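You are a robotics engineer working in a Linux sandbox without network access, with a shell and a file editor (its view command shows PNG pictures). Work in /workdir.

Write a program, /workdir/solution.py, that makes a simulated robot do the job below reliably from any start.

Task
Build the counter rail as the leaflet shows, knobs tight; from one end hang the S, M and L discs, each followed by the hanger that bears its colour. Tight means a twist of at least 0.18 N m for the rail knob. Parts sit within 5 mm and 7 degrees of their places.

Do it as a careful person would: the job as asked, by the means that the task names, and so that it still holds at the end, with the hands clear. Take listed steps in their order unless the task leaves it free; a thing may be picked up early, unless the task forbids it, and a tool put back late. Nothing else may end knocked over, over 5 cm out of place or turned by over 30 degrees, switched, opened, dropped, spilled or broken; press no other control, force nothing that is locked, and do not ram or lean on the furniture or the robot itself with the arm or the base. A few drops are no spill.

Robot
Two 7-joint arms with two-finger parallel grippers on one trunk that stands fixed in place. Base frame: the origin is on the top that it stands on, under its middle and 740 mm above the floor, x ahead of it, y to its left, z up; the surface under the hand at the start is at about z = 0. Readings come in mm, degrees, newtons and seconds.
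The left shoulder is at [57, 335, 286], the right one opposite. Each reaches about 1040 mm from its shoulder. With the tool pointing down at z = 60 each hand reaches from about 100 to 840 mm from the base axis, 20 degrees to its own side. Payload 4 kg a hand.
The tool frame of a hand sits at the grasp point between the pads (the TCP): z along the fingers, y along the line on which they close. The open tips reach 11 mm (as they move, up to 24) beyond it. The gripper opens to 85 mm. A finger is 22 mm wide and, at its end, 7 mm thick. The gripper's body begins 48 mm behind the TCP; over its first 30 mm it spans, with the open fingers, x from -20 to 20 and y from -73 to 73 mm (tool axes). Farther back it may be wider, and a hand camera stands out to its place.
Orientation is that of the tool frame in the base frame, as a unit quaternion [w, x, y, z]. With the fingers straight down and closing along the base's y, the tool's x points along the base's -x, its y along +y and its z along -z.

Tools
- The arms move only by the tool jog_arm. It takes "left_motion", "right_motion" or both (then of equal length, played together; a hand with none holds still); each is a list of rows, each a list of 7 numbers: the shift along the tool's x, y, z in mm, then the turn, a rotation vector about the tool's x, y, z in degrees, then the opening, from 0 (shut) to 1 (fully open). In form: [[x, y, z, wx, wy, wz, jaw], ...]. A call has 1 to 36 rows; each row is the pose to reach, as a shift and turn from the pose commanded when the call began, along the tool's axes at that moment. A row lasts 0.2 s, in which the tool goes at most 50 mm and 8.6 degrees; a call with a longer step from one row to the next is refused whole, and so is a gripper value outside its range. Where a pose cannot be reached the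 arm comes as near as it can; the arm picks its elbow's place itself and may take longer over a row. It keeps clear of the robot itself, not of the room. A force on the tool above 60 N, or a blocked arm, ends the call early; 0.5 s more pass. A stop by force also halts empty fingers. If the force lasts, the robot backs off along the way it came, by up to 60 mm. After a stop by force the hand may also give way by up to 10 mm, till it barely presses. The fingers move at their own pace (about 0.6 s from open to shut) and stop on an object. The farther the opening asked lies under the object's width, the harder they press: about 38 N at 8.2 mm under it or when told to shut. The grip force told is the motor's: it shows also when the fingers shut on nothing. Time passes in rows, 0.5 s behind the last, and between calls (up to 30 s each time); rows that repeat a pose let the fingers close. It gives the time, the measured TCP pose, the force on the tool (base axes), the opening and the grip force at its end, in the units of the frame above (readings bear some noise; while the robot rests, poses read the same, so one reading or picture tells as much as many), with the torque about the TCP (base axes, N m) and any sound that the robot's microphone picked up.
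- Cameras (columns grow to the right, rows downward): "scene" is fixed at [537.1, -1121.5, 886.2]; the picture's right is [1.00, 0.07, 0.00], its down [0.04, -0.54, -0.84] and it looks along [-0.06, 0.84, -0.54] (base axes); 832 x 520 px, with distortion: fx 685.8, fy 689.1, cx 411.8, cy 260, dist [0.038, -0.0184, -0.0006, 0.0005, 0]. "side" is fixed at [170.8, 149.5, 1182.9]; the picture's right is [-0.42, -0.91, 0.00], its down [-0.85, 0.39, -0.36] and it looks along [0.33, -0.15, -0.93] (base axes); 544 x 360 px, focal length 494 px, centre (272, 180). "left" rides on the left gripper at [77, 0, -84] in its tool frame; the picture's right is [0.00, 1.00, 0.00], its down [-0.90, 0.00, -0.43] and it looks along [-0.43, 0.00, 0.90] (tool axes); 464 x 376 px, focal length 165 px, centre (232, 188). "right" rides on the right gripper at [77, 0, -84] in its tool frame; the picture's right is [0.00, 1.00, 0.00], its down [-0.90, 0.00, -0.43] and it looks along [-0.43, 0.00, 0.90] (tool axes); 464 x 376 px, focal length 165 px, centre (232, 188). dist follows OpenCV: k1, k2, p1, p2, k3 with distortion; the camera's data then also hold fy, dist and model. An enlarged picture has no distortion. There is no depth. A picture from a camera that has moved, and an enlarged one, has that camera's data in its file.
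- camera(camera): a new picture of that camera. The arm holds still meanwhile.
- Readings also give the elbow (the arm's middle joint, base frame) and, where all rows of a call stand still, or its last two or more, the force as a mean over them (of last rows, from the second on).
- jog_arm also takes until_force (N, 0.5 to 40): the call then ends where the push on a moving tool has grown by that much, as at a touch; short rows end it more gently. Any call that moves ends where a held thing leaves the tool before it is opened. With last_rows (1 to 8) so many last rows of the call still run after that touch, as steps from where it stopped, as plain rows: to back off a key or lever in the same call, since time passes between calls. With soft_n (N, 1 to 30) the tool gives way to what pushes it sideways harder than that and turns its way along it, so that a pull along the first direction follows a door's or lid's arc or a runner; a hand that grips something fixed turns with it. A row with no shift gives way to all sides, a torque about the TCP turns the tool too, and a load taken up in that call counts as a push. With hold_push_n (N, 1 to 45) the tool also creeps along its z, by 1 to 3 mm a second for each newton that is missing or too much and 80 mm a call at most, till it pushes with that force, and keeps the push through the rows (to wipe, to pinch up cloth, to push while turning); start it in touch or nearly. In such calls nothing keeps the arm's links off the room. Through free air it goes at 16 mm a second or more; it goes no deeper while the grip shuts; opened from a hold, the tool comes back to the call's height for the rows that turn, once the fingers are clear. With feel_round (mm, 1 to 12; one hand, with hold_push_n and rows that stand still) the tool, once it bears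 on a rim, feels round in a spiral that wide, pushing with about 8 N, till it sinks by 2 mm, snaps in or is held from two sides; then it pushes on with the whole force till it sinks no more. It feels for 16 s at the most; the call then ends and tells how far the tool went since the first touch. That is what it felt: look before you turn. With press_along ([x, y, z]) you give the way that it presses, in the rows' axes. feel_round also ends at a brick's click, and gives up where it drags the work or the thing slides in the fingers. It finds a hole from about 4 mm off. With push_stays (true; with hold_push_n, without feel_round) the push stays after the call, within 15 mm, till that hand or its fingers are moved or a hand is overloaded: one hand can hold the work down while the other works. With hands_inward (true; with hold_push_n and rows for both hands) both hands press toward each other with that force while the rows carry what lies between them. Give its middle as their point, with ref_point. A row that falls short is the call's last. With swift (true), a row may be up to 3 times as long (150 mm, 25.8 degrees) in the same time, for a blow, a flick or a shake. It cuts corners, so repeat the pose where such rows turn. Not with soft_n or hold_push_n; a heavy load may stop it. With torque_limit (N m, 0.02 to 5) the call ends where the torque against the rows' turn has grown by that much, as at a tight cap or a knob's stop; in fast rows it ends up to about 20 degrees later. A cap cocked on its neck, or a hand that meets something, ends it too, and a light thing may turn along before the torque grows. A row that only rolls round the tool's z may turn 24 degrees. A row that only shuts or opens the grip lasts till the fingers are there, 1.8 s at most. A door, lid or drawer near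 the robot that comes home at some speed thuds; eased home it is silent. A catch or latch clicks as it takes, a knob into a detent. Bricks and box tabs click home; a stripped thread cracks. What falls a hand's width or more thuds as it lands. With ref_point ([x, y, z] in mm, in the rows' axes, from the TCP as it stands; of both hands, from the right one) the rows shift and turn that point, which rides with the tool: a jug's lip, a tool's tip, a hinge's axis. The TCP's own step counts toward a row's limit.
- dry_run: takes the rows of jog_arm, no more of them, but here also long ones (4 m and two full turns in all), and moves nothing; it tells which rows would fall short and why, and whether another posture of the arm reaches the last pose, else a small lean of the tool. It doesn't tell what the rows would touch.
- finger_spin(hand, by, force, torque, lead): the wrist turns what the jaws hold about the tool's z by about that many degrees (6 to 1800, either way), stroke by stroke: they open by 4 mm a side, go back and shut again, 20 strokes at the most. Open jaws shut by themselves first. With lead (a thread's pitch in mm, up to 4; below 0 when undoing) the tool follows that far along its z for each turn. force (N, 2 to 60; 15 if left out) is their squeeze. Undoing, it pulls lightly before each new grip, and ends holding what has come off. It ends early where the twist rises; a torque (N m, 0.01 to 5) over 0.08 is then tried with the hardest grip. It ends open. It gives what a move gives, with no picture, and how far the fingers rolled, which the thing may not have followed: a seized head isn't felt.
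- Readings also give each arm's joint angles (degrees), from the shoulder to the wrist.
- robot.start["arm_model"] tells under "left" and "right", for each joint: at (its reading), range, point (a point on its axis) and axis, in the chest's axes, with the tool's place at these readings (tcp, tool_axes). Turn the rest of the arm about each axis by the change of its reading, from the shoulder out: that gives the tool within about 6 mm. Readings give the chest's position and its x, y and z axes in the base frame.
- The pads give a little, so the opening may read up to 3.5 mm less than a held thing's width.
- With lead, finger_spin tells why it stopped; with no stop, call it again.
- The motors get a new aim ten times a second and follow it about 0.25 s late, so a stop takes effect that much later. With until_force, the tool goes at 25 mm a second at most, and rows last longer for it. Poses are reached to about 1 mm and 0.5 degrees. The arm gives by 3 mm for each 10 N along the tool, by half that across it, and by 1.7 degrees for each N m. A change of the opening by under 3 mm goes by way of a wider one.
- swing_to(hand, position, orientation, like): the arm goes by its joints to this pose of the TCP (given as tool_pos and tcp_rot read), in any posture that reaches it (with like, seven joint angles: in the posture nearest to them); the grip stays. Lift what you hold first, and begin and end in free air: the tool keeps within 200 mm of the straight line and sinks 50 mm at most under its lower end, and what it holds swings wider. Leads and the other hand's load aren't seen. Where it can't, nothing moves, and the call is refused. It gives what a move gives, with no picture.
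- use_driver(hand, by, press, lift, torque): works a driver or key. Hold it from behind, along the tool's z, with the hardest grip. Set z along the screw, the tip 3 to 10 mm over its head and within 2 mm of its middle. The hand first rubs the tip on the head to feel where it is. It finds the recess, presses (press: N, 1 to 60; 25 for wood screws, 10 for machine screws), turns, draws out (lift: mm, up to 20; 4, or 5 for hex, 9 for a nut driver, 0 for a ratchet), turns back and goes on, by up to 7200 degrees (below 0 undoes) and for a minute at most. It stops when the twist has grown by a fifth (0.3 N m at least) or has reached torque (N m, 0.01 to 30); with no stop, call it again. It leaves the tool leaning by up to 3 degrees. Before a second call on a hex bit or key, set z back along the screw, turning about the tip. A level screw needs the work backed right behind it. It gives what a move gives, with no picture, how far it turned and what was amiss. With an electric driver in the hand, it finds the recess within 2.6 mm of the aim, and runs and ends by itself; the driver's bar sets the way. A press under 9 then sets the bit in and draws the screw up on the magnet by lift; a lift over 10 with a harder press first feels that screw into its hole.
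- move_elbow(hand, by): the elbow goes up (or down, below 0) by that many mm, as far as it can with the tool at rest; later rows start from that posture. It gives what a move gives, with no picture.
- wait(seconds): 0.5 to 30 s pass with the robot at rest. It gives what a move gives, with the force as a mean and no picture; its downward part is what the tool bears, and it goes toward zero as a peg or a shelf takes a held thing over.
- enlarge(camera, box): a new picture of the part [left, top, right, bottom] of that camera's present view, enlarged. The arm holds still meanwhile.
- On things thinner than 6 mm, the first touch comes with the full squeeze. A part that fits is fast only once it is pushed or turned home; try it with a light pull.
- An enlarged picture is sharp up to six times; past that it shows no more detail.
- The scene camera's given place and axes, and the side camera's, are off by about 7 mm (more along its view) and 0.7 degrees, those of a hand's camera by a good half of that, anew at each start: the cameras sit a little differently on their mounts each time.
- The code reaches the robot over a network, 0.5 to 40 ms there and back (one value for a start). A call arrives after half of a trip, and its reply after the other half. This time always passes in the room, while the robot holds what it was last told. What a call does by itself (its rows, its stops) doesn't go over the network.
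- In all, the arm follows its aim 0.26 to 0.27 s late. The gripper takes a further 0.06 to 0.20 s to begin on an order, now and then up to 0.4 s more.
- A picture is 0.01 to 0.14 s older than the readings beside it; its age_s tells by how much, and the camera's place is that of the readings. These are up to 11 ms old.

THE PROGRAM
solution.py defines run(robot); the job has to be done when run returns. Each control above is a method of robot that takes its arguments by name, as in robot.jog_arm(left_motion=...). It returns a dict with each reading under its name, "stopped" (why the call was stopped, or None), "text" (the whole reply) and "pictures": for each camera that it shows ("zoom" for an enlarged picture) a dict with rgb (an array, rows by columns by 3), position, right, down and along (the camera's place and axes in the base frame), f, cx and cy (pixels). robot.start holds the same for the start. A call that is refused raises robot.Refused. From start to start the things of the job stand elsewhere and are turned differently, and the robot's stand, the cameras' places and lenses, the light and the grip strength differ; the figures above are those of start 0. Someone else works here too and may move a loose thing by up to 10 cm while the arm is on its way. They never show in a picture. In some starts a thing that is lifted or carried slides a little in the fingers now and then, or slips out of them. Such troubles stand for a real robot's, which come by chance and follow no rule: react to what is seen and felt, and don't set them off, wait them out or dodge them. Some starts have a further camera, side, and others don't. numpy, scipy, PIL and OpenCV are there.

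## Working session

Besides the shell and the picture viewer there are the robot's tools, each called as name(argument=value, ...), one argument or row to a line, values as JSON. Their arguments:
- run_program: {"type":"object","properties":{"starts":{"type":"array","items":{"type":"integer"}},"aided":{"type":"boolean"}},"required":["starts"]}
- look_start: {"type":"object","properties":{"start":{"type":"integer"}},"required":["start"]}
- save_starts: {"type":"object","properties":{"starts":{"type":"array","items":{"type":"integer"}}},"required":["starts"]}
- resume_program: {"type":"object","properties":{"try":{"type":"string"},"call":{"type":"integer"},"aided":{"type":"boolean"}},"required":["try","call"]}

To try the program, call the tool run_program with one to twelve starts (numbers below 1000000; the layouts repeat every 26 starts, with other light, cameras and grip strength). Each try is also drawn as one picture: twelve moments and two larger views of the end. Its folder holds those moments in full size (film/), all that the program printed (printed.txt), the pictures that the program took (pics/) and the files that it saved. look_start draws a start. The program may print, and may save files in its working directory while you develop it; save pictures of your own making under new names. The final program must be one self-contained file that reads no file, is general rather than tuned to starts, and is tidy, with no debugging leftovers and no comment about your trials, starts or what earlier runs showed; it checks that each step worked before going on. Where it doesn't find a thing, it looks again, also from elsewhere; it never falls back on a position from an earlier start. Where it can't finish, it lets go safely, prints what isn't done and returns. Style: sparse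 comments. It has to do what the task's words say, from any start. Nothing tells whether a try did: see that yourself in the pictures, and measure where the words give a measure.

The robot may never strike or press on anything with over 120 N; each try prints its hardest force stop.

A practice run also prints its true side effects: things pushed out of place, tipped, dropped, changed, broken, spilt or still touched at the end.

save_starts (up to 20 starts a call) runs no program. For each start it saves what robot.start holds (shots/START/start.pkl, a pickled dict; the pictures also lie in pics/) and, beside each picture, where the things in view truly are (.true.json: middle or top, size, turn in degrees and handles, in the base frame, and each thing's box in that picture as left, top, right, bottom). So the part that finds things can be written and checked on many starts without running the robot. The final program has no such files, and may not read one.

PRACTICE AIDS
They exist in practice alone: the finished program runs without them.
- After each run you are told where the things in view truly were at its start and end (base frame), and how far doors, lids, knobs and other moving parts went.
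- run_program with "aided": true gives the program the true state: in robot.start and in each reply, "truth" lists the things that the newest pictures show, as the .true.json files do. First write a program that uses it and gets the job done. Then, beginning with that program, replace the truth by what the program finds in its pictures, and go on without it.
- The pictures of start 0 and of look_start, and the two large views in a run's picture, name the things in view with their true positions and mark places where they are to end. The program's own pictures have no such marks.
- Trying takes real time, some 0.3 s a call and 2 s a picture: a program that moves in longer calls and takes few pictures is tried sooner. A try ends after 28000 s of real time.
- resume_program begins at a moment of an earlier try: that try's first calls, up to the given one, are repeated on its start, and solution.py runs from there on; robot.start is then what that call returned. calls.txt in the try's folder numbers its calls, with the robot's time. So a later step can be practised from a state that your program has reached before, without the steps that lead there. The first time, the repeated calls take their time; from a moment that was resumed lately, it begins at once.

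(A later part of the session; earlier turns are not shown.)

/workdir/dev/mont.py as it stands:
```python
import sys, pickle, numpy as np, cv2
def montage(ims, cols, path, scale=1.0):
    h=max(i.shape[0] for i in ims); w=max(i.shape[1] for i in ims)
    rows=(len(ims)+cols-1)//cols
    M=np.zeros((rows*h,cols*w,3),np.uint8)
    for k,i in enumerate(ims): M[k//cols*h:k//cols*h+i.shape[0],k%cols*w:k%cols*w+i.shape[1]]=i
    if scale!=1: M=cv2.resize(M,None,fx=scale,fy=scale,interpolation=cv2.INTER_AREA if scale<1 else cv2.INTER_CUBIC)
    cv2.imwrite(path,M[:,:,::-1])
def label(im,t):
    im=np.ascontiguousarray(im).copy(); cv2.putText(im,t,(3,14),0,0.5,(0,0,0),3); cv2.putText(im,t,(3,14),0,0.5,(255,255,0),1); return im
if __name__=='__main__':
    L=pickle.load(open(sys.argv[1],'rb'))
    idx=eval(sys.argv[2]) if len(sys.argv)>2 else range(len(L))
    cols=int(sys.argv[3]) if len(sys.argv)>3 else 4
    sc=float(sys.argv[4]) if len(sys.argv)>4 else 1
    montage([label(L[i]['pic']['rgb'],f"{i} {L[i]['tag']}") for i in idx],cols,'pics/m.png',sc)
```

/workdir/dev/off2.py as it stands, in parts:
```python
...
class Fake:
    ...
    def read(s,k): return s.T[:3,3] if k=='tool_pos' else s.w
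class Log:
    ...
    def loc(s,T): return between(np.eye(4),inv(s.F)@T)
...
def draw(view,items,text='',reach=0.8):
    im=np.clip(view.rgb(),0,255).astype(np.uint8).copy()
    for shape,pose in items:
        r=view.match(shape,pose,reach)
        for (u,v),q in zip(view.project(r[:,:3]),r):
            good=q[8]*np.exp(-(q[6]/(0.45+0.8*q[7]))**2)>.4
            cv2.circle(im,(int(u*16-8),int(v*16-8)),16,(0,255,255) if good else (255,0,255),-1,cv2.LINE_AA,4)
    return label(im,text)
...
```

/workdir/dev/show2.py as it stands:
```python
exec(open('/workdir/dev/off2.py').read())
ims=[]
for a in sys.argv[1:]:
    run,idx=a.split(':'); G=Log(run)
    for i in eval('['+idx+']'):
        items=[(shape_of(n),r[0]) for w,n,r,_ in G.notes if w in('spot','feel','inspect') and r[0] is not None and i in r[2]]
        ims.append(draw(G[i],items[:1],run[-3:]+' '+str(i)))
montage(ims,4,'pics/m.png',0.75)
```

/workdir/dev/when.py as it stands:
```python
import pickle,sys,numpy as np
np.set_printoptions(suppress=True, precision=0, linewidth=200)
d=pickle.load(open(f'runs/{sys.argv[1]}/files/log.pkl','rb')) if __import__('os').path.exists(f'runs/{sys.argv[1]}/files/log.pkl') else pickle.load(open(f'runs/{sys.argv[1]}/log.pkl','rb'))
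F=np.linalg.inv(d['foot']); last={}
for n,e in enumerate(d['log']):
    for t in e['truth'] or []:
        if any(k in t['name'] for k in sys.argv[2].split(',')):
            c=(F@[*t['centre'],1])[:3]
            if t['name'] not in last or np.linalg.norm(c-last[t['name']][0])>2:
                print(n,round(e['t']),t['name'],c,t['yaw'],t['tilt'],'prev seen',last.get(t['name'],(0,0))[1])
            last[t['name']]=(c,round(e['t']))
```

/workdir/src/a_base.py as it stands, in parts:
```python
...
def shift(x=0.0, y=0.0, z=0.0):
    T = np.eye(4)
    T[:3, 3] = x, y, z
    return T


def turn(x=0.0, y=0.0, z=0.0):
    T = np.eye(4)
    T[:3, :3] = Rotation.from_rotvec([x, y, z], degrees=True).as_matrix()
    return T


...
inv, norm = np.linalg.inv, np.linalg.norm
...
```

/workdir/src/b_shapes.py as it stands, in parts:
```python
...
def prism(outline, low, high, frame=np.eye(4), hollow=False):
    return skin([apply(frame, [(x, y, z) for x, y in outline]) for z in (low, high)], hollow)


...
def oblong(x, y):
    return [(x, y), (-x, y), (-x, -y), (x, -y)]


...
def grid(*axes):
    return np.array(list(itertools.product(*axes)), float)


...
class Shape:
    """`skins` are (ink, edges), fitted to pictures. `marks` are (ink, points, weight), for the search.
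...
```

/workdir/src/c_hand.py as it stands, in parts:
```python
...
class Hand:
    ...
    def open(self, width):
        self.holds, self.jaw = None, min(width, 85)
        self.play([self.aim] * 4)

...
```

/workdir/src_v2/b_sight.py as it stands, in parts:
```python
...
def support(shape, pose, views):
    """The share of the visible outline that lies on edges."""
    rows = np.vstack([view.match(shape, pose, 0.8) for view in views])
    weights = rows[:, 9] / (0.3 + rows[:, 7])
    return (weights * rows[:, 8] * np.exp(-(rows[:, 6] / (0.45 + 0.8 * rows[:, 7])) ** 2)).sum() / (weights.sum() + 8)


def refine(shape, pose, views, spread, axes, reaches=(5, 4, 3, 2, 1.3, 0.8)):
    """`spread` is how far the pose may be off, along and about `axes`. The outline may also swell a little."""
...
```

View /workdir/runs/037_start105/film.png

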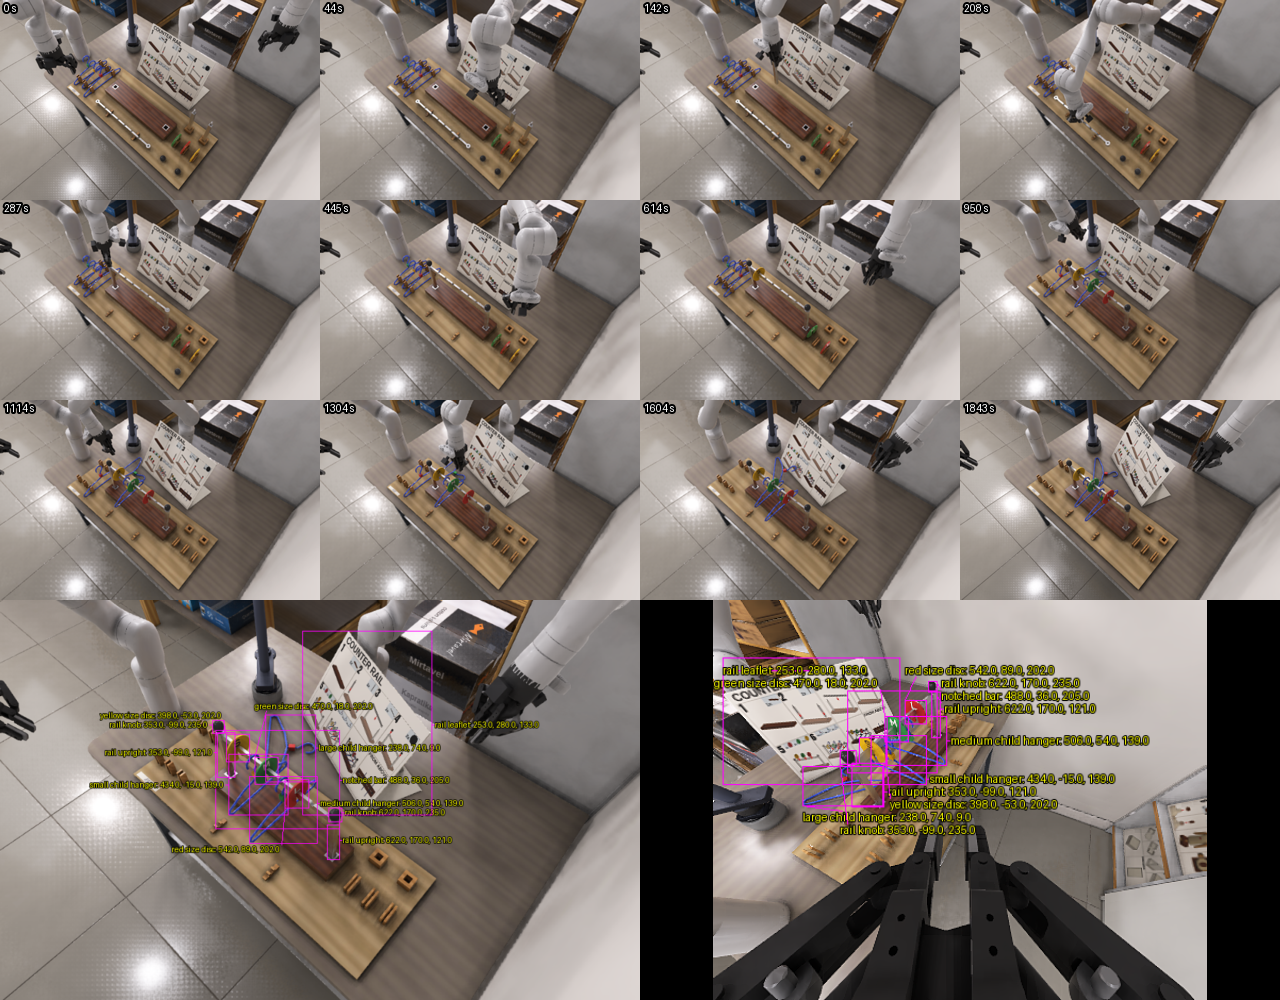

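```bash
cd /workdir; export OMP_NUM_THREADS=1 OPENBLAS_NUM_THREADS=1; for r in 037_start105 037_start104 036_start3 036_start7 036_start29; do echo $r; python dev/when.py $r leaflet | head -6; done; python dev/rep2.py 037_start100 665 'red disc' | head -14 | cut -c1-170
```

```text
037_start105
8 19 rail leaflet [ -0. 281. 133.] 43.0 0 prev seen 0
326 982 rail leaflet [ -4. 276. 133.] 43.0 0 prev seen 949
334 1056 rail leaflet [  6. 305. 133.] 35.0 0 prev seen 1012
336 1066 rail leaflet [  4. 301. 133.] 36.0 0 prev seen 1056
348 1196 rail leaflet [ -6. 319. 133.] 32.0 0 prev seen 1128
350 1212 rail leaflet [ -9. 314. 133.] 34.0 0 prev seen 1196
037_start104
4 12 rail leaflet [-21. 267. 133.] 48.0 0 prev seen 0
501 1550 rail leaflet [-20. 276. 133.] 46.0 0 prev seen 1538
036_start3
8 21 rail leaflet [ -4. 294. 133.] 34.0 0 prev seen 0
210 636 rail leaflet [  8. 305. 133.] 32.0 0 prev seen 588
211 680 rail leaflet [ 20. 334. 133.] 43.0 0 prev seen 636
235 784 rail leaflet [ 21. 366. 133.] 45.0 0 prev seen 725
237 842 rail leaflet [-62. 342. 133.] 45.0 0 prev seen 831
243 941 rail leaflet [-56. 331. 133.] 42.0 0 prev seen 842
036_start7
4 16 rail leaflet [-95. 301. 133.] 40.0 0 prev seen 0
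1334 6110 rail leaflet [-108.  308.  133.] 41.0 0 prev seen 6064
036_start29
8 18 rail leaflet [ -4. 294. 133.] 34.0 0 prev seen 0
570 2079 rail leaflet [ -4. 297. 133.] 34.0 0 prev seen 2052
831 3603 rail leaflet [ -4. 299. 133.] 33.0 0 prev seen 3573
647.1
   left 5 64,-70,220 62,-58,252 61,-46,285 59,-34,317 58,-21,350 [ 58 -21 350] load 99 hand 38 arm 147 {}
   left 21 68,-9,350 118,53,350 169,115,350 219,176,350 270,238,350 [270 238 350] load 99 hand 58 arm 185 {}
   left 5 280,251,350 290,263,350 300,275,350 310,288,350 320,300,350 [320 300 350] load 99 hand 53 arm 236 {}
   right 21 -313,-330,400 -225,-278,400 -138,-227,400 -50,-175,400 37,-124,400 [  37 -124  400] load 99 hand 175 arm 217 {}
   right 6 54,-113,400 68,-101,400 84,-90,400 102,-80,400 121,-70,400 142,-62,400 [142 -62 400] load 99 hand 140 arm 211 {}
   right 9 145,-64,368 151,-67,304 157,-70,240 164,-74,176 170,-77,113 [170 -77 113] load 99 hand 36 arm 184 {}
   right 14 172,-74,109 179,-64,100 186,-55,91 193,-45,82 199,-35,73 [202 -32  70] load 99 hand 1 arm 171 {'until_force': 8}
   right 3 202,-32,74 202,-32,78 202,-32,83 [202 -32  83] load 1 hand 3 arm 172 {'until_force': 12}
   right 4 192,-46,96 182,-61,110 172,-75,123 162,-89,137 [162 -89 137] load 1 hand 15 arm 178 {'until_force': 10}
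   right 9 151,-103,171 150,-102,213 150,-102,256 149,-101,298 148,-101,340 [ 148 -101  340] load 25 hand 69 arm 194 {}
   right 13 131,-91,340 78,-60,340 25,-29,340 -28,1,340 -81,32,340 [-81  32 340] load 36 hand 76 arm 212 {}
   left 11 291,283,380 232,248,380 173,213,380 114,179,380 55,144,380 -4,109,380 [ -4 109 380] load 99 hand 43 arm 237 {}
   left 14 -6,107,376 -14,99,366 -22,91,356 -30,83,346 -38,75,336 [-40  73 332] load 99 hand 9 arm 236 {'until_force': 8}
```

```bash
cd /workdir; export OMP_NUM_THREADS=1 OPENBLAS_NUM_THREADS=1; ls runs/*/pics.bin | wc -l; df -h /workdir | tail -1; cat > /tmp/q.py <<'E'
exec(open('/workdir/dev/off2.py').read())
G=Log('037_start105'); end=[n for w,_,_,n in G.notes if w=='seek'][0]
idx=[i for i in range(end) if G.log[i]['pic']['f']<170 and G.log[i]['hand'] and G.log[i]['t']>5]
t=[t for e in G.log[:end] for t in e['truth'] if 'leaflet' in t['name']][0]
T=shift(*t['centre'][:2],0)@turn(z=t['yaw'])
S=Shape([('bright',prism(oblong(210,148.5),-0.5,0.5,shift(0,-96.5,1)@turn(x=63)@shift(y=148.5)))],[('',np.zeros((1,3)),0)],[])
montage([draw(G[i],[(S,T)],str(i),3) for i in idx],5,'pics/m.png',0.6)
E
python /tmp/q.py
```

```text
13
/dev/vda        252G  5.1G   77G   7% /
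```

View /workdir/pics/m.png

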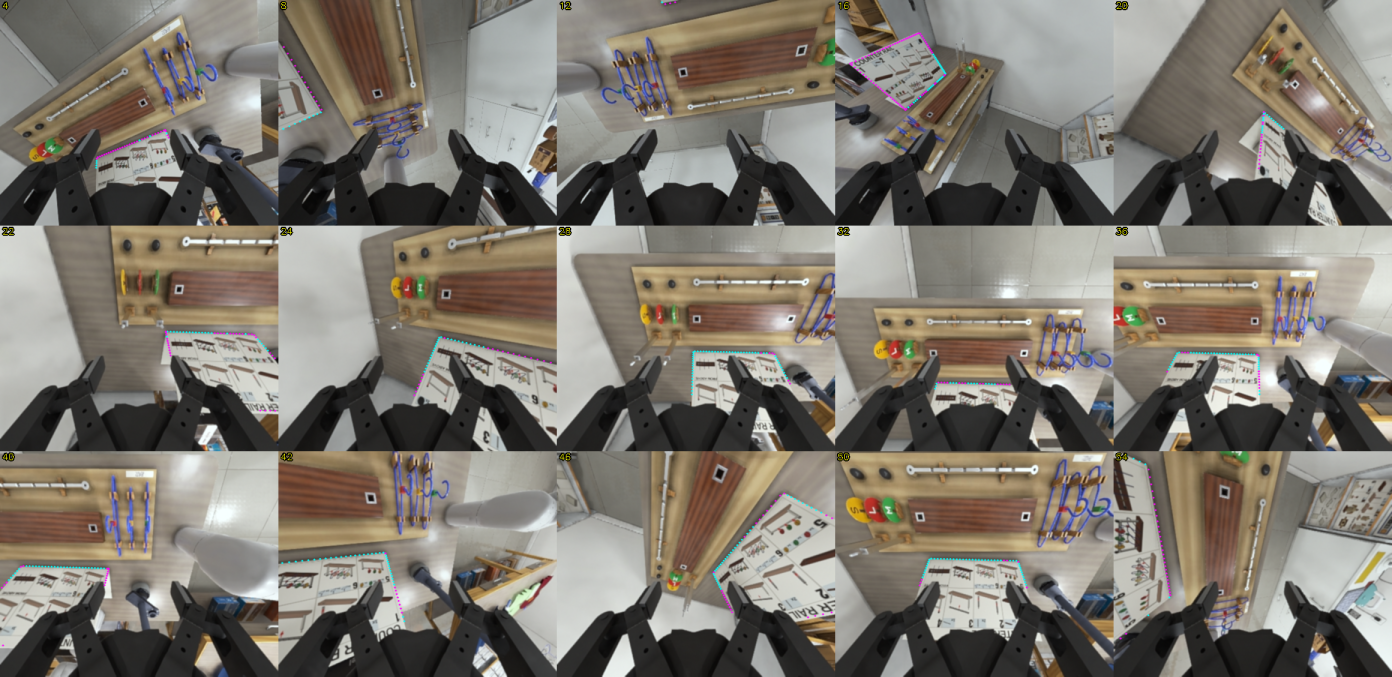

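```bash
cd /workdir; export OMP_NUM_THREADS=1 OPENBLAS_NUM_THREADS=1; cat > /tmp/q.py <<'E'
exec(open('/workdir/dev/off2.py').read())
import glob
S=Shape([('bright',prism(oblong(210,148.5),-0.5,0.5,turn(x=63)@shift(y=148.5)))],[('',np.zeros((1,3)),0)],[])
for r in sorted(glob.glob('runs/*/pics.bin')):
    G=Log(r.split('/')[1]); 
    try: end=[n for w,_,_,n in G.notes if w=='seek'][0]
    except IndexError: continue
    idx=[i for i in range(end) if G.log[i]['pic']['f']<170 and G.log[i]['hand'] and G.log[i]['t']>5]
    views=[G[i] for i in idx]
    t=[t for e in G.log[:end] for t in e['truth'] or [] if 'leaflet' in t['name']]
    T=shift(*t[0]['centre'][:2],0)@turn(z=t[0]['yaw'])@shift(y=-96.5) if t else np.eye(4); t0=time.time()
    sp=(60,60,.1,.01,.01,10)
    poses=[refine(S,G.F@shift(x,y)@turn(z=a),views[::2],sp,np.eye(4),(30,20,12,6,3)) for x,y,a in grid((-90,-30,30,90),(160,200),(-7,7))]
    sc=[support(S,p,views) for p in poses]; o=np.argsort(sc)[::-1]
    print(r[5:17],G.loc(T)[[0,1,5]],G.loc(poses[o[0]])[[0,1,5]],[(round(sc[k],2),int(norm((poses[k]-T)[:3,3]))) for k in o[:8]],f'{time.time()-t0:.1f}')
E
python /tmp/q.py 2>&1 | sed 's/np.float64//g'
```

```text
025_start11/ [ 50.6 192.6  -4. ] [ 49.8 196.2  -3.8] [((0.58), 3), ((0.58), 3), ((0.58), 3), ((0.37), 26), ((0.36), 109), ((0.36), 109), ((0.33), 118), ((0.3), 157)] 0.6
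025_start17/ [-64.5 190.8   9. ] [-66.6 194.3   8.7] [((0.56), 4), ((0.56), 4), ((0.56), 4), ((0.37), 5), ((0.36), 95), ((0.28), 145), ((0.26), 198), ((0.15), 40)] 0.6
025_start2/p [-36.9 188.   -2.1] [-37.6 190.9  -1.8] [((0.56), 3), ((0.56), 3), ((0.56), 3), ((0.56), 3), ((0.39), 25), ((0.36), 65), ((0.33), 96), ((0.33), 84)] 0.7
025_start20/ [ 72.3 203.4   6. ] [ 72.8 206.9   6.4] [((0.51), 3), ((0.51), 3), ((0.51), 3), ((0.31), 102), ((0.27), 127), ((0.26), 138), ((0.24), 175), ((0.13), 19)] 0.7
025_start21/ [-52.1 163.4  -1. ] [-51.7 167.5  -0.8] [((0.57), 4), ((0.57), 4), ((0.57), 4), ((0.38), 35), ((0.35), 77), ((0.31), 106), ((0.3), 108), ((0.3), 124)] 0.6
037_start100 [ 46.9 187.1   6. ] [ 44.6 189.3   5.9] [((0.48), 3), ((0.48), 3), ((0.36), 36), ((0.32), 101), ((0.31), 99), ((0.29), 131), ((0.13), 20), ((0.11), 50)] 0.8
037_start101 [-34.9 195.4   0. ] [-35.8 197.8   0. ] [((0.53), 2), ((0.52), 2), ((0.52), 2), ((0.38), 57), ((0.37), 76), ((0.36), 74), ((0.31), 127), ((0.31), 127)] 0.8
037_start102 [  5.4 162.5   1. ] [  5.7 164.9   1.4] [((0.61), 2), ((0.61), 2), ((0.45), 8), ((0.43), 33), ((0.39), 77), ((0.38), 104), ((0.38), 104), ((0.37), 111)] 0.8
037_start103 [-11.3 196.3  -1. ] [-10.6 200.3  -0.8] [((0.59), 4), ((0.59), 4), ((0.59), 4), ((0.39), 42), ((0.35), 112), ((0.35), 103), ((0.35), 103), ((0.35), 111)] 0.8
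037_start104 [-16.2 170.9   3. ] [-17.  173.6   2.7] [((0.6), 2), ((0.6), 2), ((0.6), 2), ((0.42), 22), ((0.37), 104), ((0.36), 111), ((0.35), 110), ((0.15), 25)] 0.8
037_start105 [ -3.3 184.7  -2. ] [ -3.9 187.5  -2.1] [((0.59), 2), ((0.59), 2), ((0.59), 2), ((0.59), 2), ((0.41), 21), ((0.41), 21), ((0.37), 76), ((0.36), 104)] 0.8
037_start106 [-36.7 188.3  -2. ] [-36.7 191.   -1.8] [((0.58), 2), ((0.58), 2), ((0.56), 2), ((0.41), 31), ((0.38), 57), ((0.37), 76), ((0.36), 76), ((0.33), 113)] 0.8
037_start107 [-22.9 199.1 -11. ] [-21.9 201.2 -11.1] [((0.56), 2), ((0.37), 26), ((0.35), 79), ((0.3), 111), ((0.3), 111), ((0.13), 72), ((0.13), 46), ((0.11), 62)] 0.8
```

```bash
cd /workdir; export OMP_NUM_THREADS=1 OPENBLAS_NUM_THREADS=1; awk '$1>=2005 && $1<=2060' runs/037_start106/printed.txt | sed -E 's/ +/ /g' | cut -c1-140 | grep pics; python dev/show2.py "037_start106:*range(659,671)"
```

```text
 2005 feel green hanger [-104.4 0.9 123.5 0.3 -85.7 -0. ] 0.74 pics 657-660 -0.20 5.90
 2019 feel green hanger [-133.8 149. 340.5 -63.7 -49.8 -96.6] 0.49 pics 661-664 0.00 6.10
 2027 spot green hanger [-133.5 148.7 341.5 -61.2 -49.5 -99.2] 0.19 pics 665-668
 2029 feel green hanger [-123.2 156.6 305.3 -64.6 -64.9 -106.4] 0.34 pics 669-672 0.00 6.10
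 2054 feel green hanger [ -25.2 98.8 353.5 -81.8 -63.1 -118.1] 0.54 pics 673-676 -0.40 6.10
```

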